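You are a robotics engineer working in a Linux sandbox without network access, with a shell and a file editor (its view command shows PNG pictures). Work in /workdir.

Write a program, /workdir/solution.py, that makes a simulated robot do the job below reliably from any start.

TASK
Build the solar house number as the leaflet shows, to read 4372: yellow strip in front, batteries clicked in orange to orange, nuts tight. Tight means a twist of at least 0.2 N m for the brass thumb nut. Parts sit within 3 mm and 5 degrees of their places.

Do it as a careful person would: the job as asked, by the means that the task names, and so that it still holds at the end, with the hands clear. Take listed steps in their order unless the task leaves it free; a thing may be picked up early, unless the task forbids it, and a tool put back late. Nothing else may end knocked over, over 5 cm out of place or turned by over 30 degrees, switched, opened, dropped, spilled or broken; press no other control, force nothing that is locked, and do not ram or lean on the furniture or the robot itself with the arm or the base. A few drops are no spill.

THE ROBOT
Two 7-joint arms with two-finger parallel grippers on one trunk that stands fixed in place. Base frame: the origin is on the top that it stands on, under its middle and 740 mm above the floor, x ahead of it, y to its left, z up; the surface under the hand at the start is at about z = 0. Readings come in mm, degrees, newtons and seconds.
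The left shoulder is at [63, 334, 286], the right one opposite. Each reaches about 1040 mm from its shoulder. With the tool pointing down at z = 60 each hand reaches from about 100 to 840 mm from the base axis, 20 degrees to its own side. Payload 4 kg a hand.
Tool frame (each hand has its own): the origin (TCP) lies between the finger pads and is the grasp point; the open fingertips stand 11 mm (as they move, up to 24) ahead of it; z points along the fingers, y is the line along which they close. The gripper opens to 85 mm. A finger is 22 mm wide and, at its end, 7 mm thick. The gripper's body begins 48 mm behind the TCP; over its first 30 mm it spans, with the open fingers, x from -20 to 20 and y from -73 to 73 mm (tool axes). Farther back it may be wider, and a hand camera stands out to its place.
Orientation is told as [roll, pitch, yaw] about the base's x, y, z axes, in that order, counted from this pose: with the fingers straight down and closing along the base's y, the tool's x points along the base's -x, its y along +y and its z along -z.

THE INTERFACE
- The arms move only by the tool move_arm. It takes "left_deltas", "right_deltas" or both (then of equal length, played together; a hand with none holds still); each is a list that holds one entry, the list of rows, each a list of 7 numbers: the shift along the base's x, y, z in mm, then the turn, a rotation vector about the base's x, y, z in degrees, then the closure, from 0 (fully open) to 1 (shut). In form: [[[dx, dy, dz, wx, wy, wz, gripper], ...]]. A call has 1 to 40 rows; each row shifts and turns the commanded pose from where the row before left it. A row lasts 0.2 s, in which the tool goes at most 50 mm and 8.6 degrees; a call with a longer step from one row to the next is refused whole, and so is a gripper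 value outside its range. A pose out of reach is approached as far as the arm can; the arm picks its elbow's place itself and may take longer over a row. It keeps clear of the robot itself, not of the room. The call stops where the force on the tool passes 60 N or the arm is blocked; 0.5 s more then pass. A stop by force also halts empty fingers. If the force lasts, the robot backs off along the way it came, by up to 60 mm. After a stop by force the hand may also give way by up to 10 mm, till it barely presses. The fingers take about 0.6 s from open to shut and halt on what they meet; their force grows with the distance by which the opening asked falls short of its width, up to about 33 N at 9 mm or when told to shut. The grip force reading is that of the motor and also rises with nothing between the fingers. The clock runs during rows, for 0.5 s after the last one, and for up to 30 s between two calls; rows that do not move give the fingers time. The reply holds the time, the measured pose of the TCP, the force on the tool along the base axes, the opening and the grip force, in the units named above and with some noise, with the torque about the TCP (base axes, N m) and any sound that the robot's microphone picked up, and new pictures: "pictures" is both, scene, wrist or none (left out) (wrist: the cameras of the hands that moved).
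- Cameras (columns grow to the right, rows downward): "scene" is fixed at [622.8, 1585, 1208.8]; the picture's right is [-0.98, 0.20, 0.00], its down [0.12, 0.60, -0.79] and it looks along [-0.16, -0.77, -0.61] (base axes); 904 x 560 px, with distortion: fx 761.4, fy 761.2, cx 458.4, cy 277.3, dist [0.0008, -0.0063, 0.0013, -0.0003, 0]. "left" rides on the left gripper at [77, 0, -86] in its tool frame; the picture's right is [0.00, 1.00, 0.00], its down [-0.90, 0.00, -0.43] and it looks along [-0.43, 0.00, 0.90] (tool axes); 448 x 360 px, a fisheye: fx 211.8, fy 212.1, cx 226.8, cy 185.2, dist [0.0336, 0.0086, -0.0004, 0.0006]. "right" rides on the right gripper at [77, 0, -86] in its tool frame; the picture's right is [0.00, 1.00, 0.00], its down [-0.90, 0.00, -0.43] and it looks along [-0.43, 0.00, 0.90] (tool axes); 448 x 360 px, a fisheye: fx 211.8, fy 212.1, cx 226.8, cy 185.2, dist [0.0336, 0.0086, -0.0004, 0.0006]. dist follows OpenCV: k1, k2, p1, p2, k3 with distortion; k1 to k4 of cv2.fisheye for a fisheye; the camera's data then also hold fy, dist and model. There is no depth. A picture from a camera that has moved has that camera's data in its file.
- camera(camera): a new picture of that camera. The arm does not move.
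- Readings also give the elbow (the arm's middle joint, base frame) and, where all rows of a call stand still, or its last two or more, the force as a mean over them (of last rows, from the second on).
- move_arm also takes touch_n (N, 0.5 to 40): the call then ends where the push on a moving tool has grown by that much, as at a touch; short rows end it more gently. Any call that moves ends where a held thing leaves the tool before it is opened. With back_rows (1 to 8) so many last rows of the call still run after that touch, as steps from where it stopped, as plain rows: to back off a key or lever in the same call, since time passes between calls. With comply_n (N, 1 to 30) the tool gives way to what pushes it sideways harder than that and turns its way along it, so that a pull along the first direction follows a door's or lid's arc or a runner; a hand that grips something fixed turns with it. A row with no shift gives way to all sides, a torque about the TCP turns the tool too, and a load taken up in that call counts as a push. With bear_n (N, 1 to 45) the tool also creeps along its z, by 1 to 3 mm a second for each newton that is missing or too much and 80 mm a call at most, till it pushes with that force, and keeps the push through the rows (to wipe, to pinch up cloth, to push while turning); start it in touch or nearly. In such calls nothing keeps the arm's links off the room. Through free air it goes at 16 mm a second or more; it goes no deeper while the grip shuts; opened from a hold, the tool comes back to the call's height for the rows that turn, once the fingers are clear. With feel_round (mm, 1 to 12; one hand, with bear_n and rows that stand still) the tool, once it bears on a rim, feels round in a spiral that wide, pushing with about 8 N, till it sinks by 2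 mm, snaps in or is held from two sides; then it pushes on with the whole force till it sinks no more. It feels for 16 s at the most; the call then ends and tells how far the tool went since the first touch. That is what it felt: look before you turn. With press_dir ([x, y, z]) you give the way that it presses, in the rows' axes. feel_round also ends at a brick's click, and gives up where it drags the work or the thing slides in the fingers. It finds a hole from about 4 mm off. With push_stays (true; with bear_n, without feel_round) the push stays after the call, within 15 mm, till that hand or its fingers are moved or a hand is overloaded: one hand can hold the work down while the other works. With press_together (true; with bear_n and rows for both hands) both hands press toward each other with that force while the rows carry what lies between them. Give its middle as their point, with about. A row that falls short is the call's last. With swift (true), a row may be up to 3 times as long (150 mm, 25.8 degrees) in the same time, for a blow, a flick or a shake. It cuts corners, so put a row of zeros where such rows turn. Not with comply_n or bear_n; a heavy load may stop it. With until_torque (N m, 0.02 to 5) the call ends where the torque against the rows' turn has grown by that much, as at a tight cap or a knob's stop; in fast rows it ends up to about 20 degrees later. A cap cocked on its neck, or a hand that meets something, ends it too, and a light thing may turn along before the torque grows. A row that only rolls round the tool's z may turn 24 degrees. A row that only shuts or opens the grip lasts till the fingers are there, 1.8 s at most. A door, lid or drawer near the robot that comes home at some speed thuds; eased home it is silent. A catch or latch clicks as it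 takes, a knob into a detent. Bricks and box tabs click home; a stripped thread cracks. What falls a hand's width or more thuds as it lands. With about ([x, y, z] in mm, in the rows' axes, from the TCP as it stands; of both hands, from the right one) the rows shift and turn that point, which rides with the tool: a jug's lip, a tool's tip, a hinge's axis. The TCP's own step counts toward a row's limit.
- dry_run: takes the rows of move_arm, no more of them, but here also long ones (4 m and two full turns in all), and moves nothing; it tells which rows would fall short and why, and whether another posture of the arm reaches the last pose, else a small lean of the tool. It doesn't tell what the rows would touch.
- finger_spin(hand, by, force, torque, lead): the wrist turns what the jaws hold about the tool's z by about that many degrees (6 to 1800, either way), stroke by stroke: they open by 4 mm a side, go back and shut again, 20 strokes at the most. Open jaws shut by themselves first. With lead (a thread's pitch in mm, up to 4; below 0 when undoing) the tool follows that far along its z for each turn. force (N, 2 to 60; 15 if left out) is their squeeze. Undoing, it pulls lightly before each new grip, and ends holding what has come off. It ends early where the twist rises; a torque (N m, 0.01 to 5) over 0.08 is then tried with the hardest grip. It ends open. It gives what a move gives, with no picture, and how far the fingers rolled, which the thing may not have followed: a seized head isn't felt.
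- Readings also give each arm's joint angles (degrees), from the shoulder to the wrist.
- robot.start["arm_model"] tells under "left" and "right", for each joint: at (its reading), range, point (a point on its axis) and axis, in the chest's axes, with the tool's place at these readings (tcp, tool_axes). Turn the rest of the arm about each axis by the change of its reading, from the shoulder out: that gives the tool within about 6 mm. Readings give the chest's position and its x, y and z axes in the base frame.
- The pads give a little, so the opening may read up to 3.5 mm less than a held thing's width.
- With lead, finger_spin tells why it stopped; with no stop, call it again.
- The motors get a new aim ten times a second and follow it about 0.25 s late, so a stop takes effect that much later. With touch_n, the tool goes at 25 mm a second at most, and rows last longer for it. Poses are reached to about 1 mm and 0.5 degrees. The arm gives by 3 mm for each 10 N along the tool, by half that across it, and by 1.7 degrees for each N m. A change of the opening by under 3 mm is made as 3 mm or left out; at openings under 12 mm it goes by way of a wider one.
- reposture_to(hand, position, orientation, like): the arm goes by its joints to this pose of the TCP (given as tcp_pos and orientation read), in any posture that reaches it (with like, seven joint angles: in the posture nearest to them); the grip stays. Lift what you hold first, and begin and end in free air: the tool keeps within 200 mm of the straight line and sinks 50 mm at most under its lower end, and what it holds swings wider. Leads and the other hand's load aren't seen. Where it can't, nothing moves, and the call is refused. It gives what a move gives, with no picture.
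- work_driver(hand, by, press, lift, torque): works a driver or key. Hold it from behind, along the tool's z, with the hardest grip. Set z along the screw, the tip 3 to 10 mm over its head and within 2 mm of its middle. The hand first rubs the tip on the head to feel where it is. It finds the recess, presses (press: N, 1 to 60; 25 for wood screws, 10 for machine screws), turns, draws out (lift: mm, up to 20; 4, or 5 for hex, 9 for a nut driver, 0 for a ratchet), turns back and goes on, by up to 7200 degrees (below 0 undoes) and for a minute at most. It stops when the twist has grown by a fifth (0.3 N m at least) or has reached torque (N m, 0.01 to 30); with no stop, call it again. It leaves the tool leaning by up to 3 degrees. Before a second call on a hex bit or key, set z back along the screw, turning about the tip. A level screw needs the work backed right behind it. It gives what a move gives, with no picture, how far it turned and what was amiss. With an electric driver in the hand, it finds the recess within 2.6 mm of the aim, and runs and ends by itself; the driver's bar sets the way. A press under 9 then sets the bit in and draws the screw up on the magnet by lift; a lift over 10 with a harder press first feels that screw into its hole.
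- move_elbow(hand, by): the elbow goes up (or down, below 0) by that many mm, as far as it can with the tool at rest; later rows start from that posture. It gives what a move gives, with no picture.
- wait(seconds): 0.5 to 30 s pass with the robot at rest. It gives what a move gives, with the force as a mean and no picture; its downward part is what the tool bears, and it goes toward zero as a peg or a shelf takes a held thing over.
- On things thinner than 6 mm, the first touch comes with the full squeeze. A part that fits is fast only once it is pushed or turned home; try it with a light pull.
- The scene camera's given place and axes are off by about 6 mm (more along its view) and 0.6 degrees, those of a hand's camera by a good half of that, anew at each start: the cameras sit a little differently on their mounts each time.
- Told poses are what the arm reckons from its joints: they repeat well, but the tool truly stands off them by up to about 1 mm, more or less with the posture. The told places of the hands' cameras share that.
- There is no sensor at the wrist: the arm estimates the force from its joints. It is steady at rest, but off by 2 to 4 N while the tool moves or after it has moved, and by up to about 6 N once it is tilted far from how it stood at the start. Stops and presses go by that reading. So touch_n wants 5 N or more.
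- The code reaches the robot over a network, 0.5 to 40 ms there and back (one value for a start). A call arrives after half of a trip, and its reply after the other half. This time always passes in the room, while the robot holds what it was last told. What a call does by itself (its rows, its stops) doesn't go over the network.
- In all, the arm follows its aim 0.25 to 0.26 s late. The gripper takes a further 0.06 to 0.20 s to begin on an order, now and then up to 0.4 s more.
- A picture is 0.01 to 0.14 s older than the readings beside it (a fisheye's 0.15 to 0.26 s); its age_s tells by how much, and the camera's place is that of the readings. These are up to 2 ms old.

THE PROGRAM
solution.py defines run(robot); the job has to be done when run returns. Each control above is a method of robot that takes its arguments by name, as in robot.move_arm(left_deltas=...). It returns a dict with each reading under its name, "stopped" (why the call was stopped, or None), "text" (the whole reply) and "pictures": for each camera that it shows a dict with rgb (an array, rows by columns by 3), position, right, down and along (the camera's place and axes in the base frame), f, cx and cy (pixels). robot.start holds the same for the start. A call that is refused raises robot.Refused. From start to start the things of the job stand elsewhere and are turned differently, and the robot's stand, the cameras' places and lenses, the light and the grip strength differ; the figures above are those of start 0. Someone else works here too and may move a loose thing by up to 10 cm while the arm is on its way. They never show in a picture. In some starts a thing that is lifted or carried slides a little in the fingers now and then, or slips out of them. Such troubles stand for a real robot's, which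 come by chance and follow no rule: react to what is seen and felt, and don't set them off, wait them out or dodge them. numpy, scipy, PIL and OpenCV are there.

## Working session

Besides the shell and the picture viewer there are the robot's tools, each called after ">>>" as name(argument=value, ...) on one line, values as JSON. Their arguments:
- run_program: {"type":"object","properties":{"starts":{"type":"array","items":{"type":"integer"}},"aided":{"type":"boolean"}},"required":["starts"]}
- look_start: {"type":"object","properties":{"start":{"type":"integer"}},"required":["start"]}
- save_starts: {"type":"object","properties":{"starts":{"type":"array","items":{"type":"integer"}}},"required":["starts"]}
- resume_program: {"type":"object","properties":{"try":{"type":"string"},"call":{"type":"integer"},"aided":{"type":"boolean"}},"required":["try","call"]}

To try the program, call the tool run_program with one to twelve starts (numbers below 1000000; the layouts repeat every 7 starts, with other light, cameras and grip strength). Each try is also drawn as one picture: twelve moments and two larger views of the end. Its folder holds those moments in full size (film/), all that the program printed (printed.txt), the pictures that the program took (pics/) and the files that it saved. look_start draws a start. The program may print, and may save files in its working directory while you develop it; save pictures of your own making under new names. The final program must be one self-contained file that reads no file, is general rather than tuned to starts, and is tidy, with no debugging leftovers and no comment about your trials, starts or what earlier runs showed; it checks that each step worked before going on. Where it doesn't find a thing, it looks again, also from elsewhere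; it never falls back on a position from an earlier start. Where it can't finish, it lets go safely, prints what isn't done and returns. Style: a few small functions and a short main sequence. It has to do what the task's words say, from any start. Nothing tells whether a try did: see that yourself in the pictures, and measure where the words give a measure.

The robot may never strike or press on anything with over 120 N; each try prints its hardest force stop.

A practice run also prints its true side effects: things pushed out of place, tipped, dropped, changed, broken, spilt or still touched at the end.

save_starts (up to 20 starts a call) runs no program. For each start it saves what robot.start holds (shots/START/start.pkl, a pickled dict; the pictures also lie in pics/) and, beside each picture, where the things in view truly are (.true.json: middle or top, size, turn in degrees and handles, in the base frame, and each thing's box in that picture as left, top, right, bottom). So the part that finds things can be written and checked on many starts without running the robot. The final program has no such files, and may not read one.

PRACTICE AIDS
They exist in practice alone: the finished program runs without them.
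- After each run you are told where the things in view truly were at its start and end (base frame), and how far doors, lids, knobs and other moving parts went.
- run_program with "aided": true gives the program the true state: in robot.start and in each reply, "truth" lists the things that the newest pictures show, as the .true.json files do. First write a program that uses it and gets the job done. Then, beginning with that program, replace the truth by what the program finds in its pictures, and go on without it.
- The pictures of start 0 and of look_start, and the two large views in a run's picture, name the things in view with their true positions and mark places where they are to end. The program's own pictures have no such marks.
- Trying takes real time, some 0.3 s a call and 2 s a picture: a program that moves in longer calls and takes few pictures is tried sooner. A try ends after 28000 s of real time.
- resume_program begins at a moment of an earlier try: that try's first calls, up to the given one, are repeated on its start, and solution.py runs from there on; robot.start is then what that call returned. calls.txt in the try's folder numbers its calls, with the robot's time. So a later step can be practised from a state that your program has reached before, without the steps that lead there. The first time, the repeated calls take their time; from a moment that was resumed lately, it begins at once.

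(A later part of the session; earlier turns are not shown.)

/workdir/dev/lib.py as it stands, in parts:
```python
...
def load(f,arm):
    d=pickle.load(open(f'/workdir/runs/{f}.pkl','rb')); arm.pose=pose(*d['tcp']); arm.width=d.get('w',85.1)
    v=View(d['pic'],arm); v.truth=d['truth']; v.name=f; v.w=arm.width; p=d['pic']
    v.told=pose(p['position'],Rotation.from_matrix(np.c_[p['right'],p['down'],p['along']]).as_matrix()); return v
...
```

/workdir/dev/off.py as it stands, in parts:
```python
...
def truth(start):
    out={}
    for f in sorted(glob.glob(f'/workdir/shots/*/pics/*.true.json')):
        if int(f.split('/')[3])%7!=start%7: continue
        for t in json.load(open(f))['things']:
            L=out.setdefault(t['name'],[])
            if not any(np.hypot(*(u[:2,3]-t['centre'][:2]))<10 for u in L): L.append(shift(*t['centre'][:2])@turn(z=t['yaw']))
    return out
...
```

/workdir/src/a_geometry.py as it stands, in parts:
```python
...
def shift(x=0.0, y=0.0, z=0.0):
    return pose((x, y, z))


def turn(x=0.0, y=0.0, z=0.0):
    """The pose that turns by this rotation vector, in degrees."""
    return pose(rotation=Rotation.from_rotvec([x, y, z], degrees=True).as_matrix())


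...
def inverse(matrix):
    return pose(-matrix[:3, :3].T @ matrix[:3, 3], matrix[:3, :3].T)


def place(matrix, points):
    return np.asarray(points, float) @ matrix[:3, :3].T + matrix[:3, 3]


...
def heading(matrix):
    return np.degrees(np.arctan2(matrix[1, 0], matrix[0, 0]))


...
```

```bash
cd /workdir; cat src/f_look.py src/g_job.py
```

```text
# ---------------------------------------------------------------- keeping track of things

def parts_of(bench, kind):
    return [part for part in bench.parts if part.kind is kind]


def loose(bench, kind):
    return [part for part in parts_of(bench, kind) if part.carrier is None]


def forget(bench, part):
    bench.parts.remove(part)
    bench.last_seen[part.kind] = part.pose[:3, 3]


def on_table(kind, spread):
    """The freedom of a part that rests somewhere within this many mm."""
    return spread, spread, 0, 0, 0, 0 if kind is NUT else spread * 150 / np.ptp(kind.shape.bounds[:, 0])


def identify(kind, rests, views, centre, radius, others, rough=False):
    """The parts of this kind whose colours and edges the views show within the radius."""
    found = []
    for rest in rests:
        for guess in likely_poses(kind, rest, views, centre, radius, 0.5 if rough else 1.25):
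            part = Part(kind, guess)
            for _ in range(2):
                share = fit([(view, part) for view in views], {part: on_table(kind, 8)}, others + found,
                            (12, 8, 5) if rough else (6, 4, 2))[part]
                turned = shift(*part.pose[:3, 3]) @ turn(z=180) @ pose(rotation=part.pose[:3, :3])
                if rough and kind is LEAFLET or resemblance(kind, turned, views) < resemblance(kind, part.pose, views) + 0.1:
                    break
                part.local = turned
            if share > 0.5 and all(gap(part.pose, other.pose)[0] > 0.9 * np.ptp(kind.shape.bounds[:, 1]) for other in found):
                found.append(part)
    return found


def spot(bench, kind, views, centre, radius, rough=False):
    """Bring up to date which loose parts of this kind lie within the radius."""
    for part in loose(bench, kind):
        if np.abs(part.pose[:2, 3] - centre[:2]).max() < radius:
            forget(bench, part)
    for view in views:
        view.hide(bench.parts)
    found = identify(kind, kind.rests, views, centre, radius, bench.parts, rough)[:kind.count - len(parts_of(bench, kind))]
    bench.parts += found
    for part in found:
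        bench.last_seen[kind] = part.pose[:3, 3]
        if kind is TILE:
            read_digit(part, views, bench.parts)
    return found


def calibrate(bench, views):
    """Measure how the cameras sit on the hands, from the finger pads and the long parts."""
    parts = [part for kind in (FRAME, RAIL, HOOD) for part in loose(bench, kind)]
    freedom = {part: on_table(part.kind, 5) for part in parts} | {arm.camera: (4, 4, 6, 0.6, 0.6, 0.6) for arm in bench.arms}
    fit([(view, part) for view in views for part in parts + [view.arm]], freedom, bench.parts, (8, 5, 3, 2))


def look_round(bench, arm):
    """Views in four directions from above where the hand stands."""
    start = arm.joints
    for angle in np.arange(0, 360, 90) * -np.sign(start[6]):
        bench.travel(arm, start + np.r_[np.zeros(6), angle])
        yield arm.look()


def choose_parking(arm, wall):
    """Pick the folded posture farthest round to the arm's own side that keeps off the wall."""
    for angle in np.arange(-40, 111, 10) * np.sign(arm.chain.shoulder[1]):
        tool = shift(*arm.chain.shoulder[:2], 430) @ turn(z=angle + 180) @ shift(x=-200) @ TOOL_DOWN
        postures, costs = arm.chain.postures(tool)
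        centres, radii = arm.chain.balls(postures[[costs.argmin()]], hand_balls(OPEN))
        if (wall.kind.shape.distance(place(inverse(wall.pose), centres)) - radii).min() < 4 * MARGIN:
            return
        arm.parked = postures[costs.argmin()]


def survey(bench):
    """Find the frame, the things to keep clear of and as much of the kit as shows."""
    for arm in bench.arms:
        arm.reach(shift(z=max(0, 360 - arm.pose[2, 3])) @ arm.pose)
    views = [view for arm in bench.arms for view in look_round(bench, arm)]
    for y in (0, 150, -150, None):
        for arm in bench.arms:
            arm.parked = arm.joints
        if spot(bench, FRAME, views, (300, 0), 650, rough=True):
            bench.frame = loose(bench, FRAME)[0]
            calibrate(bench, views)
            if spot(bench, LEAFLET, views, place(bench.frame.pose, (0, 250, 0)), 250, rough=True):
                break
        if y is None:
            raise Setback("the frame and the leaflet were not found")
        if bench.look_at((300, y, 0), Z, 460):
            views += look_round(bench, bench.active)
    for kind in (HOOD, RAIL, TILE, BATTERY, NUT):
        spot(bench, kind, views, bench.frame.pose[:3, 3], 700)
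        if kind is RAIL:
            calibrate(bench, views)
    wall = Part(WALL, back_edge(views, bench.frame.pose) @ shift(y=-15))
    bench.parts.append(wall)
    bench.floor = ABOVE_PARTS
    for arm in bench.arms:
        choose_parking(arm, wall)


def vantages(bench, kind):
    """Points to look at and directions to look from, beginning where such a part was last seen."""
    front = -bench.frame.pose[:3, 1]
    start = np.r_[bench.last_seen.get(kind, bench.frame.pose[:3, 3])[:2], 0]
    points = place(bench.frame.pose, [(x, y, 0) for x in range(-500, 501, 250) for y in (-330, -110, 110)])
    points = points[np.linalg.norm(points - start, axis=1).argsort()]
    slants = (0.7, 0.4, -0.7) if kind is TILE else (0, 0.4, -0.4)
    yield from [(start, Z + slant * front) for slant in slants]
    yield from [(point, Z + slants[0] * front) for point in points]


def find(bench, kind, digit):
    """The loose parts of this kind and digit; looks from one place after another while none is known."""
    for point, towards in vantages(bench, kind):
        wanted = [part for part in loose(bench, kind) if part.digit == digit]
        if wanted:
            return wanted
        view = bench.look_at(point, towards)
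        if view:
            spot(bench, kind, [view], point, 260)
    raise Missing(f"no loose {kind.name} was found")


def track_loose(bench, arm, part, spread):
    """Measure a loose part anew; if it is gone, all parts of its kind are looked for again."""
    if not fit([(arm.look(), part)], {part: on_table(part.kind, spread)}, bench.parts, (5, 3, 2))[part] > 0.55:
        for other in [other for other in loose(bench, part.kind) if other is not part] + [part]:
            forget(bench, other)
        raise Setback(f"the {part.kind.name} is no longer where it was")


def stack(bench):
    """The frame and the long parts that are on it."""
    return [bench.frame] + [part for part in bench.parts if part.carrier is bench.frame and part.kind in (RAIL, HOOD)]


def track_frame(bench, view, spread):
    """Measure the frame anew, and search for it if it has been moved."""
    parts, before = stack(bench), [part.local for part in stack(bench)]
    freedom = {part: (0.4, 0.4, 0.2, 0, 0, 0.15) for part in parts} | {bench.frame: on_table(FRAME, spread)}
    if not fit([(view, part) for part in parts], freedom, bench.parts, (5, 3, 2))[parts[-1]] < 0.55:
        return
    for part, local in zip(parts, before):
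        part.local = local
    top = parts[-1]
    for point, towards in itertools.islice(vantages(bench, FRAME), 6):
        view = bench.look_at(point, towards, 420)
        if view:
            others = [part for part in bench.parts if part.carrier is None and part is not bench.frame]
            view.hide(others)
            for found in identify(top.kind, [shift(z=top.pose[2, 3])], [view], point, 200, others):
                options = [found.pose @ turn(z=angle) @ inverse(top.pose) @ bench.frame.pose for angle in (0, 180)]
                bench.frame.local = min(options, key=lambda option: gap(option, bench.frame.pose)[1])
                bench.last_seen[FRAME] = bench.frame.pose[:3, 3]
                raise Setback("the frame has been moved")
    raise Missing("the frame was not found again")


def track_load(bench, view):
    """Measure how the held part sits in the fingers."""
    load = view.arm.load
    start = load.local
    freedom = np.array([2, 0.3, 1.5, 0, 3, 0]) + [0, 0, 0, 0.4, 0, 0.4] * np.array(load.kind not in (BATTERY, NUT))
    for slack, reaches in ((1, (6, 4, 2)), (3, (20, 12, 7, 4, 2))):
        if not fit([(view, load)], {load: freedom * [slack, 1, slack, 1, slack, 1]}, bench.parts, reaches)[load] < 0.55:
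            return
        load.local = start
    raise Setback(f"the {load.kind.name} sits badly in the fingers")


# ---------------------------------------------------------------- handling parts

LEANS = (0, -10, 10, -20, 20, -32, 32, -45, 45)
OFFSETS = ((0, 0), (0, 0), (1.3, 0), (-1.3, 0), (0, 1.3), (0, -1.3))
STROKE, TIGHT = 280, 0.32


def grips(part):
    """Ways to pinch the part from above, the plainest first: cost, lean, tool pose in the part's frame and width."""
    options = []
    for (point, across, width, bite), side, lean in itertools.product(part.kind.pinches, (1, -1), LEANS):
        across, angle = side * part.pose[:3, :3] @ across, np.radians(lean)
        if abs(across[2]) < 0.4:
            depth = (bite - 10 * abs(np.sin(angle))) / np.cos(angle) - fingertip(width)
            tool = shift(*place(part.pose, point)) @ facing(Z - across[2] * across, across) @ turn(y=lean) @ shift(z=depth)
            options.append((3 * abs(lean) + 2 * abs(point[0]), lean, inverse(part.pose) @ tool, width))
    return sorted(options, key=lambda option: option[0])


def raised(kind, where):
    """The part's pose when lifted straight up to be carried."""
    return shift(z=max(CARRY_HEIGHT - place(where, kind.shape.corners)[:, 2].min(), 0)) @ where


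def way_down(bench, arm, kind, grip, width, goal, screwed):
    """Cost, posture above the goal and the goal as the part is turned there, for setting down a part in this grip."""
    balls, options = np.r_[hand_balls(width), load_balls(Part(kind, inverse(grip)))], []
    for angle, aside in itertools.product(range(0, 360, 45) if kind is NUT else [0], (-105, 105) if kind in (RAIL, HOOD) else [0]):
        turned = goal @ turn(z=angle)
        way = [raised(kind, turned) @ shift(y=aside), raised(kind, turned), turned]
        way += [turned @ turn(z=-share * STROKE) for share in (0.5, 1) if screwed]
        options.append((*bench.approach(arm, [where @ grip for where in way], balls, width + 12, arm.load), turned))
    return min(options, key=lambda option: option[0])


def choose_grip(bench, part, goals, screwed=False):
    """The easiest arm and grip for taking the part to one of the goals: arm, grip, width, posture, goal; or None."""
    best, least = None, np.inf
    for (cost, lean, grip, width), arm in itertools.product(grips(part), bench.arms):
        cost += SWITCH_COST * (arm is not bench.active)
        if cost < least - 15 and not (screwed and lean):
            way = [raised(part.kind, part.pose) @ grip, part.pose @ grip]
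            taking, posture = bench.approach(arm, way, hand_balls(OPEN), width + 18, part)
            for goal in goals if cost + taking < least else ():
                total = cost + taking + way_down(bench, arm, part.kind, grip, width, goal, screwed)[0]
                if total < least:
                    best, least = (arm, grip, width, posture, goal), total
                    break
    return best


def pick(bench, part, arm, grip, width, posture):
    arm.grip(OPEN)
    bench.bring(arm, posture)
    track_loose(bench, arm, part, 4)
    arm.aim_jaws(width + 18)
    arm.reach(shift(z=45) @ part.pose @ grip)
    track_loose(bench, arm, part, 2)
    arm.move(part.pose @ grip, touch_n=12)
    error = inverse(arm.pose) @ part.pose @ grip
    if np.linalg.norm(error[:3, 3]) > 2.5:
        raise Setback(f"the fingers did not get down round the {part.kind.name}")
    arm.grip(0)
    if abs(arm.width - width) > 3:
        forget(bench, part)
        raise Setback(f"the fingers missed the {part.kind.name}")
    part.local, part.carrier, arm.load = shift(error[0, 3], 0, error[2, 3]) @ inverse(grip), arm, part
    rise(arm)


def rise(arm):
    """Go straight up, clear of the parts."""
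    low = place(arm.load.pose, arm.load.kind.shape.corners)[:, 2].min() if arm.load else arm.pose[2, 3] - 25
    if low < CARRY_HEIGHT - 5:
        arm.reach(shift(z=CARRY_HEIGHT - low) @ arm.pose)


def let_go(arm, carrier):
    part, arm.load = arm.load, None
    part.pass_to(carrier)
    arm.grip(arm.width + 12)


def carry(bench, goal, screwed=False):
    """Take the held part to above the goal; returns the goal as the part is turned there."""
    arm = bench.active
    cost, posture, goal = way_down(bench, arm, arm.load.kind, inverse(arm.load.local), float(arm.width), goal, screwed)
    if cost == np.inf:
        raise Setback(f"the {arm.load.kind.name} cannot be set down in this grip")
    bench.bring(arm, posture)
    return goal


def holding(arm, where):
    """The tool pose that puts the held part there."""
    return where @ inverse(arm.load.local)


def spare_places(bench, part):
    """Places on the table that the rail and the hood have left bare."""
    others = [other for other in bench.parts if other is not part]
    places = [bare @ shift(x) for bare in bench.bare for x in ((0,) if part.kind in (RAIL, HOOD) else (0, -70, 70, -130, 130))]
    return [where for where in places
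            if all(other.kind.shape.distance(place(inverse(other.pose), where[:3, 3])) > 50 for other in others)]


def put_down(bench, goal):
    arm = bench.active
    goal = carry(bench, goal)
    track_load(bench, arm.look())
    arm.reach(holding(arm, shift(z=25) @ goal))
    arm.touch_down(holding(arm, goal), 8)
    part = arm.load
    let_go(arm, None)
    part.local = goal
    rise(arm)


def fetch(bench, step):
    """Get a part for this step into a hand, putting it down on the way if it needs another grip."""
    goal, screwed = step.goal(bench), step.kind is NUT
    for _ in range(2):
        part = min(find(bench, step.kind, step.digit), key=lambda part: gap(part.pose, goal)[0])
        if part.kind is HOOD and gap(part.pose, goal)[1] > 90:
            part.local = part.local @ turn(z=180)
        plan = choose_grip(bench, part, [goal], screwed)
        if plan:
            if part.kind in (RAIL, HOOD):
                bench.bare.append(part.pose)
            return pick(bench, part, *plan[:4])
        places = [where for where in spare_places(bench, part) if choose_grip(bench, Part(part.kind, where), [goal], screwed)]
        plan = choose_grip(bench, part, places)
        if not plan:
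            break
        pick(bench, part, *plan[:4])
        put_down(bench, plan[4])
    raise Missing(f"the {step.kind.name} is out of reach")


# ---------------------------------------------------------------- the steps of the leaflet

def lower_in(bench, step, entry, home, force=10):
    """Line the held part up, entry mm above its seat, and lower it till it rests less than home mm above it."""
    arm = bench.active
    turned = inverse(step.goal(bench)) @ carry(bench, step.goal(bench), step.kind is NUT)
    view = arm.look()
    track_load(bench, view)
    track_frame(bench, view, 4)
    arm.reach(holding(arm, raised(step.kind, step.goal(bench) @ turned)))
    for offset in OFFSETS:
        arm.reach(holding(arm, shift(z=entry + 14) @ step.goal(bench) @ turned))
        view = arm.look()
        track_load(bench, view)
        if step.kind not in (RAIL, HOOD):
            track_frame(bench, view, 1.5)
        target = holding(arm, step.goal(bench) @ shift(*offset) @ turned)
        arm.settle(shift(z=entry + 4) @ target)
        if arm.touch_down(target, force) < home:
            return target
        arm.reach(shift(z=entry + 6 + target[2, 3] - arm.pose[2, 3]) @ arm.pose)
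    raise Setback(f"the {step.kind.name} does not go in")


def leave_seated(bench, step):
    part = bench.active.load
    let_go(bench.active, step.base(bench))
    part.local = step.seat
    return part


def slot_in(bench, step):
    """Tiles slide down between the posts, the rail and the hood over the studs."""
    lower_in(bench, step, {TILE: 66, RAIL: 23, HOOD: 13}[step.kind], 2.5)
    leave_seated(bench, step)


def click_in(bench, step):
    """Set a battery between its contacts and press it into the clips."""
    arm = bench.active
    target = lower_in(bench, step, 12, 8.5, 8)
    arm.touch_down(target, 38)
    battery = leave_seated(bench, step)
    arm.reach(shift(z=25) @ arm.pose)
    arm.grip(0)
    heights = []
    for x in (-11, 11):
        on_top = shift(*place(battery.pose, (x, 0, 6.9))) @ facing(Z, arm.pose[:3, 1]) @ shift(z=-fingertip(0))
        arm.reach(shift(z=14) @ on_top)
        heights.append(arm.touch_down(on_top, 38))
        arm.reach(shift(z=14) @ on_top)
    if max(heights) > 2:
        battery.pass_to(None)
        raise Setback("the battery did not click in")


def screw_on(bench, step):
    """Start a nut on its stud, run it down stroke by stroke and tighten it."""
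    arm = bench.active
    target = lower_in(bench, step, 6, 9, 6)
    arm.play(np.zeros((3, 6)), bear_n=10, feel_round=3)
    rows = np.tile([0, 0, 0, 0, 0, -STROKE / 14], (14, 1))
    arm.play(rows, bear_n=8)
    leave_seated(bench, step)
    for _ in range(8):
        arm.play(-rows)
        arm.grip(22)
        arm.play(rows + [0, 0, -STROKE / 360 / 14, 0, 0, 0], until_torque=0.15)
        if arm.reply["stopped"]:
            break
        arm.grip(36)
    for _ in range(3):
        arm.read(arm.robot.finger_spin(hand=arm.hand, by=180, torque=TIGHT, lead=1))
        if arm.reply["stopped"]:
            return


class Step:
    """One part to be fitted: what it is, on which part it is seated, where, and how."""

    def __init__(self, name, kind, base_kind, seat, action, digit=None):
        self.name, self.kind, self.base_kind, self.seat, self.action, self.digit = name, kind, base_kind, seat, action, digit

    def base(self, bench):
        return parts_of(bench, self.base_kind)[0]

    def goal(self, bench):
        return self.base(bench).pose @ self.seat


STEPS = [*[Step(f"tile {digit}", TILE, FRAME, shift(x, 0, 14), slot_in, digit) for x, digit in zip(SLOTS, "4372")],
         Step("rail", RAIL, FRAME, shift(z=106), slot_in),
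         *[Step(f"battery {n}", BATTERY, RAIL, shift(x, 0, 18), click_in) for n, x in enumerate(BAYS, 1)],
         Step("hood", HOOD, FRAME, shift(z=117), slot_in),
         *[Step(f"nut {n}", NUT, FRAME, shift(x, 0, 123), screw_on) for n, x in enumerate(STUDS, 1)]]


def recover(bench):
    """After a setback, come up clear of the parts."""
    arm = bench.active
    if arm.load and arm.width < 4:
        forget(bench, arm.load)
        arm.load = None
    if not arm.load:
        arm.grip(arm.width + 12)
    rise(arm)


def carry_out(bench, step):
    for attempt in range(8):
        try:
            if attempt:
                recover(bench)
            if not bench.active.load:
                fetch(bench, step)
            step.action(bench, step)
            return rise(bench.active)
        except Setback as setback:
            reason = setback
    raise Missing(reason)


def run(robot):
    bench, remaining = Bench(robot), list(STEPS)
    try:
        survey(bench)
        while remaining:
            carry_out(bench, remaining[0])
            remaining.pop(0)
    except (Setback, Missing) as reason:
        print(f"Not done: {', '.join(step.name for step in remaining)} ({reason})")
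```

```bash
cd /workdir; cat dev/hooks.py dev/fake.py dev/t_plan.py dev/off.py dev/mont.py; cat shots/4/*.true.json 2>/dev/null | head -c 3000; ls shots/4 shots/4/pics
```

```text
# ---- development hooks
import pickle, time, os
np.set_printoptions(precision=2, suppress=True, linewidth=220)
DEV = dict(n=0, t=0, calls=0, truth=None)
def log(*a):
    with open('log.txt', 'a') as f: print(f"[{DEV['calls']} t{DEV['t']:.0f}]", *a, file=f)
_read = Arm.read
def _dev_read(self, reply):
    DEV['t'] = reply['time_s']
    if reply is not self.robot.start: DEV['calls'] += 1
    if reply.get('truth'): DEV['truth'] = reply['truth']
    extra = [l for l in reply['text'].split('\n') if l and not l.startswith(('left', 'right', 'chest', 'time_s', 'truth', 'stopped', 'picture'))]
    if reply is not self.robot.start and (reply['stopped'] or extra):
        log('  reply', self.hand, np.array(reply[self.hand + '_tcp_pos']), 'f', reply[self.hand + '_ft_force'], 'tq', reply[self.hand + '_ft_torque'], 'w', reply[self.hand + '_grip_width'], '|', str(reply['stopped'])[:110], '|', ' / '.join(extra)[:300])
    _read(self, reply)
Arm.read = _dev_read
_view = View.__init__
def _dev_view(self, picture, arm):
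    _view(self, picture, arm)
    DEV['n'] += 1; self.number = DEV['n']
    b = DEV.get('bench')
    def cname(c): return None if c is None else (c.hand if isinstance(c, Arm) else b.parts.index(c) if c in b.parts else None)
    state = [(p.kind.name, p.local, cname(p.carrier), p.pose) for p in b.parts] if b else []
    pic = dict(picture); pic['rgb'] = np.array(pic['rgb'])
    pickle.dump(dict(pic=pic, truth=arm.reply.get('truth'), tool=arm.pose, w=float(arm.width), hand=arm.hand, mount=arm.camera.local, state=state, joints=arm.joints, t=DEV['t']), open(f'v{self.number:03d}.pkl', 'wb'))
View.__init__ = _dev_view
_bench = Bench.__init__
def _dev_bench(self, robot):
    DEV['bench'] = self; _bench(self, robot)
Bench.__init__ = _dev_bench
def _dev_setback(self, *a):
    Exception.__init__(self, *a); log('SETBACK', *a)
Setback.__init__ = _dev_setback
_route = Bench.route
def _dev_route(self, arm, goal):
    t = time.process_time(); r = _route(self, arm, goal)
    log('route', arm.hand, arm.joints.round(), '->', goal.round(), 'vias', len(r) - 1, 'cpu %.1f' % (time.process_time() - t)); return r
Bench.route = _dev_route
def _true(part):
    """Error against the truth, where the aided run tells it."""
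    T = [t for t in DEV['truth'] or [] if part.kind.name in t['name'] and 'rack' not in t['name']]
    if not T or not isinstance(part, Part): return ''
    sh = part.kind.shape; c = place(part.pose, [0, 0, {'frame': 64.5, 'rail': 11, 'hood': 12, 'tile': 45, 'battery': 0, 'nut': 8}.get(part.kind.name, 0)])
    t = min(T, key=lambda t: np.linalg.norm(c - t['centre'])); R = turn(z=t['yaw'])[:3, :3]
    return 'err %s yaw %.1f tilt %s' % (((c - t['centre']) @ R).round(1), (heading(part.pose) - t['yaw'] + 90) % 180 - 90, t['tilt'])
_fit = fit
def fit(pairs, freedom, others, reaches=(6, 3, 2)):
    before = {p: p.local for p in freedom}; r = _fit(pairs, freedom, others, reaches)
    if len({v for v, _ in pairs}) == 1 or len(freedom) > 1:
        log('fit v%d' % pairs[0][0].number, ' ; '.join('%s %.2f d%s %s' % (p.kind.name if p.kind else 'cam', r.get(p, -1), step_between(before[p], p.local).round(1), _true(p) if p.kind else '') for p in freedom))
    return r
_spot = spot
def spot(bench, kind, views, centre, radius, rough=False):
    r = _spot(bench, kind, views, centre, radius, rough); log('spot', kind.name, [(p.pose[:2, 3].round().tolist(), round(heading(p.pose)), p.digit) for p in r]); return r
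_carry_out = carry_out
def carry_out(bench, step):
    log('=====', step.name); return _carry_out(bench, step)
_pick = pick
def pick(bench, part, arm, grip, width, posture):
    log('pick', part.kind.name, arm.hand, 'lean %.0f' % np.degrees(np.arccos(np.clip(-(part.pose @ grip)[2, 2], -1, 1))), posture.round()); return _pick(bench, part, arm, grip, width, posture)
_touch = Arm.touch_down
def _dev_touch(self, target, force):
    e = (self.pose - target)[:2, 3]; r = _touch(self, target, force); log('touch', force, 'height %.2f' % r, 'aside before', e, 'after', (self.pose - target)[:2, 3], 'f', self.force); return r
Arm.touch_down = _dev_touch
"""Kinematic stand-in for the robot (no physics, blank pictures) for offline tests of planning."""
import pickle, json, numpy as np
class Fake:
    class Refused(Exception): pass
    def __init__(s, G, start):
        s.G = G; s.start = pickle.load(open(f'/workdir/shots/{start}/start.pkl', 'rb'))
        s.start['truth'] = s.truth = json.load(open(f'/workdir/shots/{start}/pics/000_scene.true.json'))['things']
        s.ch = {h: G['Chain'](s.start['arm_model'][h], s.start['chest position']) for h in G['HANDS']}
        s.q = {h: np.array(s.start[h + '_joint angles']) for h in G['HANDS']}; s.w = {h: 85. for h in G['HANDS']}; s.t = 0; s.hold = {}
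    def reply(s, pics=False):
        G = s.G; r = dict(stopped=None, text='', time_s=s.t, pictures=s.start['pictures'])
        for h in s.q:
            T = s.ch[h].frames([s.q[h]])[2][0]
            r.update({h + '_tcp_pos': T[:3, 3].tolist(), h + '_orientation': G['Rotation'].from_matrix((T @ G['TOOL_DOWN'])[:3, :3]).as_euler('xyz', degrees=True).tolist(),
                      h + '_joint angles': s.q[h].tolist(), h + '_grip_width': s.w[h], h + '_ft_force': [0, 0, 0], h + '_ft_torque': [0, 0, 0]})
        return r
    def move_arm(s, left_deltas=None, right_deltas=None, **k):
        h, rows = ('left', left_deltas[0]) if left_deltas else ('right', right_deltas[0]); T = s.ch[h].frames([s.q[h]])[2][0]; Ts = []
        assert len(rows) <= 40
        for r in rows: T = s.G['advance'](T, np.array(r[:6])); Ts.append(T)
        p = s.ch[h].follow(s.q[h], Ts)
        if p is None: print('FAKE: move falls short', h, s.q[h].round())
        else: s.q[h] = p[-1]
        s.w[h] = max(85 * (1 - rows[-1][6]), s.hold.get(h, 0)); s.t += .2 * len(rows) + .5; return s.reply()
    def reposture_to(s, hand, position, orientation, like):
        s.t += np.abs(s.q[hand] - like).max() / 20 + .5; s.q[hand] = np.array(like); return s.reply()
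"""Planner-only dry run with the fake robot and true poses."""
import sys,os,time,re; sys.path.insert(0,'/workdir/dev'); from fake import Fake; import off
os.chdir('/tmp/w')
EDGE={0:(-45,578),1:(-45,533),2:(0,684),3:(0,777),4:(0,737),5:(0,787),6:(0,782)}
for st in map(int,sys.argv[1:]):
    if os.path.exists('log.txt'): os.remove('log.txt')
    G={}; exec(open('/workdir/solution.py').read(),G); globals().update({k:v for k,v in G.items() if not k.startswith('__')})
    r=Fake(G,st); b=Bench(r); t=time.time()
    for k in (FRAME,LEAFLET,HOOD,RAIL,TILE,BATTERY,NUT): b.parts+=[Part(k,T@k.rests[0]) for T in off.true_of(st,k)]
    for p in parts_of(b,TILE): p.digit=dict(four='4',three='3',seven='7',two='2',five='5')[[n for n,L in off.truth(st).items() if gap(L[0],p.pose)[0]<9][0].split()[1]]
    b.frame=b.parts[1]; a,d=EDGE[st%7]; wall=Part(WALL,turn(z=a-90)@shift(y=d-15)); b.parts.append(wall); b.floor=ABOVE_PARTS
    for arm in b.arms: arm.reach(shift(z=60)@arm.pose); choose_parking(arm,wall)
    for n in ('track_loose','track_load','track_frame'): G[n]=lambda *a:None
    Arm.look=lambda s:None; Arm.touch_down=lambda s,T,f:(s.reach(T),0)[1]
    def fpick(bench,part,arm,grip,width,posture):
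        g=Arm.grip; Arm.grip=lambda s,w:g(s,w or width); r.hold[arm.hand]=0
        try: G['_p'](bench,part,arm,grip,width,posture)
        finally: Arm.grip=g
    G['_p']=G['pick']; G['pick']=fpick; r.finger_spin=lambda **k:dict(r.reply(),stopped='x')
    try:
        for s in STEPS: carry_out(b,s)
    except Missing as e: print('MISSING',e)
    L=open('log.txt').read().split('\n'); print('start',st,'cpu %.0f'%(time.time()-t),'robot %.0f'%r.t,'parked',[a.parked[0].round() for a in b.arms],'vias',[int(x) for x in re.findall(r'vias (\d)',' '.join(L))])
    print('   ',' | '.join(l.split('] ',1)[1].replace('pick ','').split(' [')[0] for l in L if 'pick' in l or 'SETBACK' in l))
"""Offline loader: exec the sources, load saved views."""
import sys,pickle,glob,time,json,os
for _f in sorted(glob.glob('/workdir/src/*.py')): exec(compile(open(_f).read(),_f,'exec'))
np.set_printoptions(precision=2,suppress=True,linewidth=200)
class OffArm:
    def __init__(s,hand,mount): s.hand=hand; s.camera=Part(None,mount,s); s.load=None
def loadrun(run,numbers=None):
    arms={}; V=[]
    for f in sorted(glob.glob(f'/workdir/runs/{run}/v*.pkl')):
        n=int(f[-7:-4])
        if numbers is not None and n not in numbers: continue
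        d=pickle.load(open(f,'rb')); a=arms.setdefault(d['hand'],OffArm(d['hand'],d['mount'])); a.pose,a.width=d['tool'],d['w']
        v=View(d['pic'],a); v.d=d; v.n=n; V.append(v)
    return V,arms
def truth(start):
    out={}
    for f in sorted(glob.glob(f'/workdir/shots/*/pics/*.true.json')):
        if int(f.split('/')[3])%7!=start%7: continue
        for t in json.load(open(f))['things']:
            L=out.setdefault(t['name'],[])
            if not any(np.hypot(*(u[:2,3]-t['centre'][:2]))<10 for u in L): L.append(shift(*t['centre'][:2])@turn(z=t['yaw']))
    return out
NAMES=dict(frame='frame',rail='rail',hood='hood',tile='tile$',battery='battery',nut='nut',leaflet='leaflet')
def true_of(start,kind):
    import re
    return [T for n,L in truth(start).items() if re.search(NAMES[kind.name],n) for T in L]
def draw(v,parts,S=2,ms=()):
    im=cv2.resize(np.clip(v.image[:,:,::-1],0,255).astype(np.uint8),None,fx=S,fy=S,interpolation=cv2.INTER_CUBIC)
    for p in parts:
        sh,T=v.body(p); o=place(inverse(T),v.camera[:3,3]); fa=sh.normals@o>sh.offsets
        E=sh.edges[fa[sh.edges[:,2]]!=fa[sh.edges[:,3]]]; C=place(T,sh.corners); t=np.linspace(0,1,12)[:,None]
        for e in E: cv2.polylines(im,[np.int32(np.clip((v.pixels(C[e[0]]*(1-t)+C[e[1]]*t)+.5)*S-.5,-1e4,1e4)*16)],False,(0,255,0),1,cv2.LINE_AA,4)
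    for m in ms:
        for u,w in zip(m[1],m[3]): cv2.circle(im,tuple(np.int32(((u+.5)*S-.5)*16)),20,(0,0,255) if w>0 else (255,0,0),-1,cv2.LINE_AA,4)
    return im
def grid(ims,cols,name='m'):
    ims=list(ims); ims+=[ims[0]*0]*(-len(ims)%cols)
    cv2.imwrite(f'/workdir/v/{name}.png',np.vstack([np.hstack(ims[i:i+cols]) for i in range(0,len(ims),cols)]))
import sys,cv2,numpy as np
# mont.py out cols scale files...
out,cols,sc=sys.argv[1],int(sys.argv[2]),float(sys.argv[3])
ims=[cv2.imread(f) for f in sys.argv[4:]]
ims=[cv2.resize(i,None,fx=sc,fy=sc,interpolation=cv2.INTER_CUBIC if sc>1 else cv2.INTER_AREA) for i in ims]
H=max(i.shape[0] for i in ims);W=max(i.shape[1] for i in ims)
ims=[cv2.copyMakeBorder(i,0,H-i.shape[0],0,W-i.shape[1],0) for i in ims]
for i,f in zip(ims,sys.argv[4:]): cv2.putText(i,f.split('/')[-1][:-4],(4,14),0,0.45,(0,0,255),1)
while len(ims)%cols: ims.append(np.zeros_like(ims[0]))
cv2.imwrite(out,np.vstack([np.hstack(ims[k:k+cols]) for k in range(0,len(ims),cols)]))
shots/4:
pics
start.pkl

shots/4/pics:
000_left.json
000_left.png
000_left.true.json
000_right.json
000_right.png
000_right.true.json
000_scene.json
000_scene.png
000_scene.true.json
```

View /workdir/start0/pics/000_scene.png

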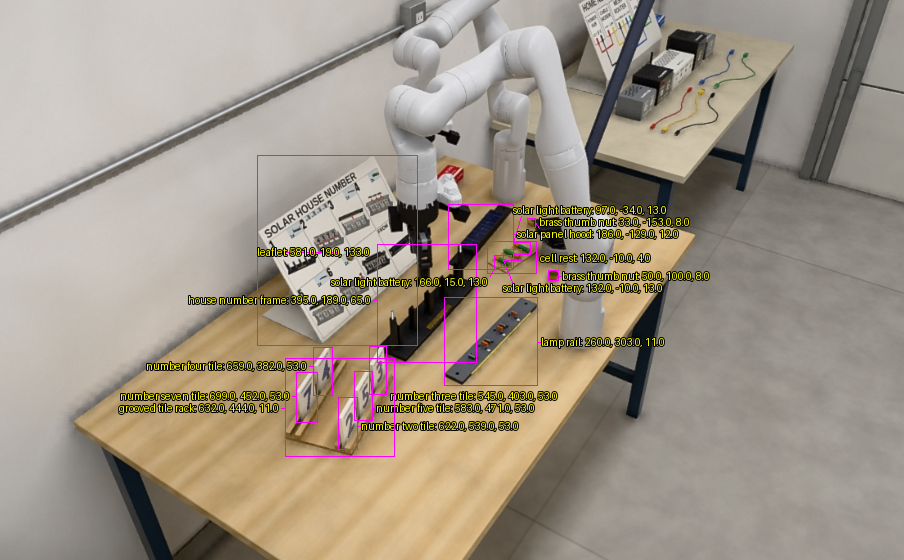

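```bash
cd /workdir; cat > /tmp/lay.py <<'E'
import sys; sys.path.insert(0,'/workdir/dev'); from off import *
EDGE={0:(-45,578),1:(-45,533),2:(0,684),3:(0,777),4:(0,737),5:(0,787),6:(0,782)}
for st in range(7):
    T=truth(st); F=[L[0] for n,L in T.items() if 'frame' in n][0]
    a,d=EDGE[st]; W=turn(z=a-90)@shift(y=d)   # table frame: x along edge (right), y to the back
    W=W@shift(x=place(inverse(W),F[:3,3])[0])
    s='L%d robot %s %d | '%(st,place(inverse(W),[0,0,0])[:2].round(),heading(inverse(W)))
    for n,L in sorted(T.items()):
        if 'tile' in n and 'rack' not in n: continue
        if 'battery' in n: continue
        for U in L:
            V=inverse(W)@U; s+='%s(%d,%d,%d) '%(n.split()[-1],*V[:2,3],heading(V))
    print(s)
    R=[L[0] for n,L in T.items() if 'rack' in n][0]
    print('     ',{n.split()[1]:(inverse(R)@L[0])[:2,3].round().tolist() for n,L in T.items() if n.endswith('tile')})
E
python3 /tmp/lay.py; python3 - <<'E'
import json,glob
seen=set()
for f in glob.glob('/workdir/shots/*/pics/*.true.json'):
    for t in json.load(open(f))['things']:
        if t['name'] not in seen: seen.add(t['name']); print(t['name'],t.get('size'))
E
grep -h -i -E "rolled|stroke" runs/01*/printed.txt | cut -c1-260 | head -20
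```

```text
L0 robot [ 413. -578.] 135 | nut(306,-613,18) nut(497,-446,0) rest(326,-477,-10) rack(-347,-445,15) frame(0,-432,2) rail(14,-608,-2) leaflet(-11,-180,0) hood(372,-355,6) 
      {'four': [41.0, 54.0], 'three': [78.0, -56.0], 'seven': [-39.0, 55.0], 'two': [-78.0, -55.0], 'five': [0.0, -56.0]}
L1 robot [ 431. -533.] 135 | nut(354,-607,28) nut(441,-650,25) rest(248,-554,11) rack(-335,-626,-15) frame(0,-447,0) rail(-9,-603,6) leaflet(-53,-198,20) hood(363,-421,-9) 
      {'four': [41.0, 55.0], 'three': [78.0, -55.0], 'seven': [-40.0, 55.0], 'two': [-78.0, -55.0], 'five': [0.0, -56.0]}
L2 robot [  48. -684.] 89 | nut(311,-560,-26) nut(440,-678,-19) rack(-365,-400,-1) frame(0,-434,17) rail(-10,-576,-2) leaflet(-1,-153,1) hood(358,-406,2) box(548,-124,6) 
      {'four': [40.0, 55.0], 'three': [79.0, -56.0], 'seven': [-40.0, 54.0], 'two': [-77.0, -56.0], 'five': [1.0, -56.0]}
L3 robot [ 294. -777.] 89 | nut(398,-637,-14) nut(480,-552,20) rest(251,-642,32) rack(-369,-504,-15) frame(0,-475,0) rail(-6,-601,-7) leaflet(-118,-231,-17) hood(402,-428,-18) 
      {'four': [40.0, 54.0], 'three': [77.0, -56.0], 'seven': [-39.0, 55.0], 'two': [-78.0, -55.0], 'five': [-1.0, -55.0]}
L4 robot [ -32. -737.] 89 | nut(423,-628,-17) nut(447,-529,22) rest(278,-561,-12) rack(-350,-463,25) frame(0,-479,6) rail(5,-615,-12) leaflet(-20,-211,-5) hood(375,-374,-23) box(568,-127,6) 
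      {'four': [40.0, 55.0], 'three': [78.0, -55.0], 'seven': [-40.0, 54.0], 'two': [-77.0, -56.0], 'five': [1.0, -55.0]}
L5 robot [ 297. -787.] 89 | nut(400,-613,-19) nut(405,-545,-8) rest(269,-655,-15) rack(-329,-629,29) frame(0,-446,-13) rail(3,-587,-6) leaflet(-49,-164,-3) hood(406,-473,4) 
      {'four': [39.0, 55.0], 'three': [78.0, -55.0], 'seven': [-40.0, 54.0], 'two': [-78.0, -55.0], 'five': [0.0, -55.0]}
L6 robot [ 304. -782.] 89 | nut(391,-520,23) nut(433,-632,-14) rest(272,-662,8) rack(-319,-580,0) frame(0,-441,-5) rail(-12,-587,16) leaflet(-145,-163,7) hood(409,-403,11) 
      {'four': [39.0, 55.0], 'three': [78.0, -54.0], 'seven': [-41.0, 55.0], 'two': [-78.0, -56.0], 'five': [0.0, -55.0]}
house number frame [330.0, 80.0, 129.0]
number four tile [60.0, 9.0, 90.0]
number three tile [60.0, 9.0, 90.0]
number seven tile [60.0, 9.0, 90.0]
number two tile [60.0, 9.0, 90.0]
lamp rail [330.0, 50.0, 22.0]
solar panel hood [330.0, 48.0, 24.0]
solar light battery [50.0, 14.0, 14.0]
brass thumb nut [26.0, 26.0, 16.0]
number five tile [60.0, 9.0, 90.0]
grooved tile rack [230.0, 150.0, 22.0]
cell rest [130.0, 68.0, 8.0]
leaflet [420.0, 193.0, 265.0]
wall plug box [90.0, 55.0, 40.0]
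```

```bash
cd /workdir; grep -l -i "spin" runs/*/calls.txt | head; for r in 013 014 015; do echo == $r; grep -i "spin" runs/${r}_start4/calls.txt | cut -c1-250 | tail -4; grep -i -E "spin|turned|fingers" runs/${r}_start4/printed.txt | cut -c1-420 | tail -5; done
```

```text
runs/013_start4/calls.txt
runs/015_start4/calls.txt
== 013
348 471.0 s finger_spin
350 493.5 s finger_spin
== 014
== 015
361 505.5 s finger_spin
363 567.8 s finger_spin
365 637.6 s finger_spin
```

```bash
cd /workdir; ls runs/015_start4 runs/013_start4| head -30; tail -12 runs/015_start4/printed.txt | cut -c1-500; tail -14 runs/015_start4/calls.txt; cat dev/e6.py | cut -c1-260
```

```text
runs/013_start4:
calls.txt
film
film.png
log.txt
n0.pkl
n0.png
n1.pkl
n1.png
n2.pkl
n2.png
n3.pkl
n3.png
n4.pkl
n4.png
n5.pkl
n5.png
n6.pkl
n6.png
n7.pkl
n7.png
n8.pkl
n8.png
n9.pkl
n9.png
ns0.pkl
ns0.png
ns1.pkl
ns1.png
pics
353 459.2 s move_arm
354 460.0 s move_arm
355 467.0 s move_arm
356 467.8 s move_arm
357 469.9 s move_arm
358 470.6 s move_arm
359 472.8 s move_arm
360 473.6 s move_arm
361 505.5 s finger_spin
362 506.2 s move_arm
363 567.8 s finger_spin
364 568.6 s move_arm
365 637.6 s finger_spin
366 638.3 s move_arm
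import re
def run(robot):
    b = Bot(robot); out=open('log.txt','w')
    b.go('right',[380,-330,420],R0)
    b.last=robot.reposture_to(hand='right',position=[60,-650,400],orientation=[0,0,90],like=[-90,0,0,90,0,90,0])
    out.write(str(b.last['right_joint angles'])+'\n')
    def probe(tag,pre,yaw,to,lean=np.eye(3)):
        p0,Ra=b.pose('left'); R=lean@Rz(yaw)@R0
        w=Rot.from_matrix(R@Ra.T).as_rotvec(degrees=True); g=b.grip['left']
        pre=np.array(pre,float);to=np.array(to,float)
        rows=[[*(pre-p0)[:2],0,*w,g],[0,0,pre[2]-p0[2],0,0,0,g],[*(to-pre),0,0,0,g]]
        t=robot.dry_run(left_deltas=[[[float(x) for x in r] for r in rows]])['text']
        m=re.search(r'row (\d): (.*?); short by ([\d.]+) mm and ([\d.]+)',t)
        out.write(f"{tag} g={g} z={to[2]} yaw={yaw} "+(f"row{m[1]} {m[2][:30]} {m[3]} {m[4]}" if m else t)+'\n')
    for g in (0,0.7):
        b.go('left',[330,100,300],Rz(-120)@R0,g)
        for yaw in (-90,-180,-270+10,-135):
            if yaw==-260: b.go('left',[330,100,300],Rz(-180)@R0,g)
            for z in (25,100,200):
                probe('base from +y',[60,-150,z],yaw,[60,-330,z])
            for z in (25,100,200):
                probe('mast from +x',[230,0,z],yaw,[0,0,z])
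            for z in (25,100):
                probe('mast from -y',[30,-170,z],yaw,[30,0,z])
    b.go('left',[250,150,300],Rz(-200)@R0)
    b.last=robot.reposture_to(hand='left',position=[-60,150,150],orientation=[0,0,90],like=[120,-20,0,120,0,70,0])
    out.write(str(b.last['left_joint angles'])+'\n')
    for x in (-150,-90,-60):
        for yaw in (90,0,180):
            probe(f'mast x={x} from +y',[x,130,25],yaw,[x,0,25])
```

```bash
cd /workdir; tail -22 runs/015_start4/log.txt | cut -c1-520
```

```text
s0 t 505.5 p [-3.56  0.42  9.2 ] f [-0.11 -0.09 -0.8 ] w 38.4 stop None | fingers rolled: 360.0 / strokes: 4
      q7 -33.5 tq [ 0.06 -0.06 -0.03] None
[('r frame', [-1.0, -2.3, 65.0], -84.0, 0), ('el hood', [-0.9, -1.3, 130.0], -83.0, 0), ('umb nut', [149.0, -3.6, 135.0], -7.0, 0)]
s1 t 567.8 p [-3.19  0.98  6.1 ] f [ 0.4  -0.85 -3.2 ] w 38.4 stop None | fingers rolled: 850.0 / strokes: 6
      q7 -160.0 tq [ 0.07 -0.03 -0.04] None
[('r frame', [-1.0, -2.3, 65.0], -84.0, 0), ('el hood', [-0.9, -1.3, 130.0], -83.0, 0), ('umb nut', [149.0, -3.6, 133.0], -138.0, 0)]
s2 t 637.6 p [-3.71  0.84  3.8 ] f [ 1.42 -1.58 -1.2 ] w 38.7 stop None | fingers rolled: 680.0 / strokes: 6
      q7 -121.4 tq [0.35 0.22 0.08] None
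[('r frame', [-1.0, -2.3, 65.0], -84.0, 0), ('el hood', [-0.9, -1.3, 129.0], -83.0, 0), ('umb nut', [149.0, -3.6, 131.0], -43.0, 0)]
```

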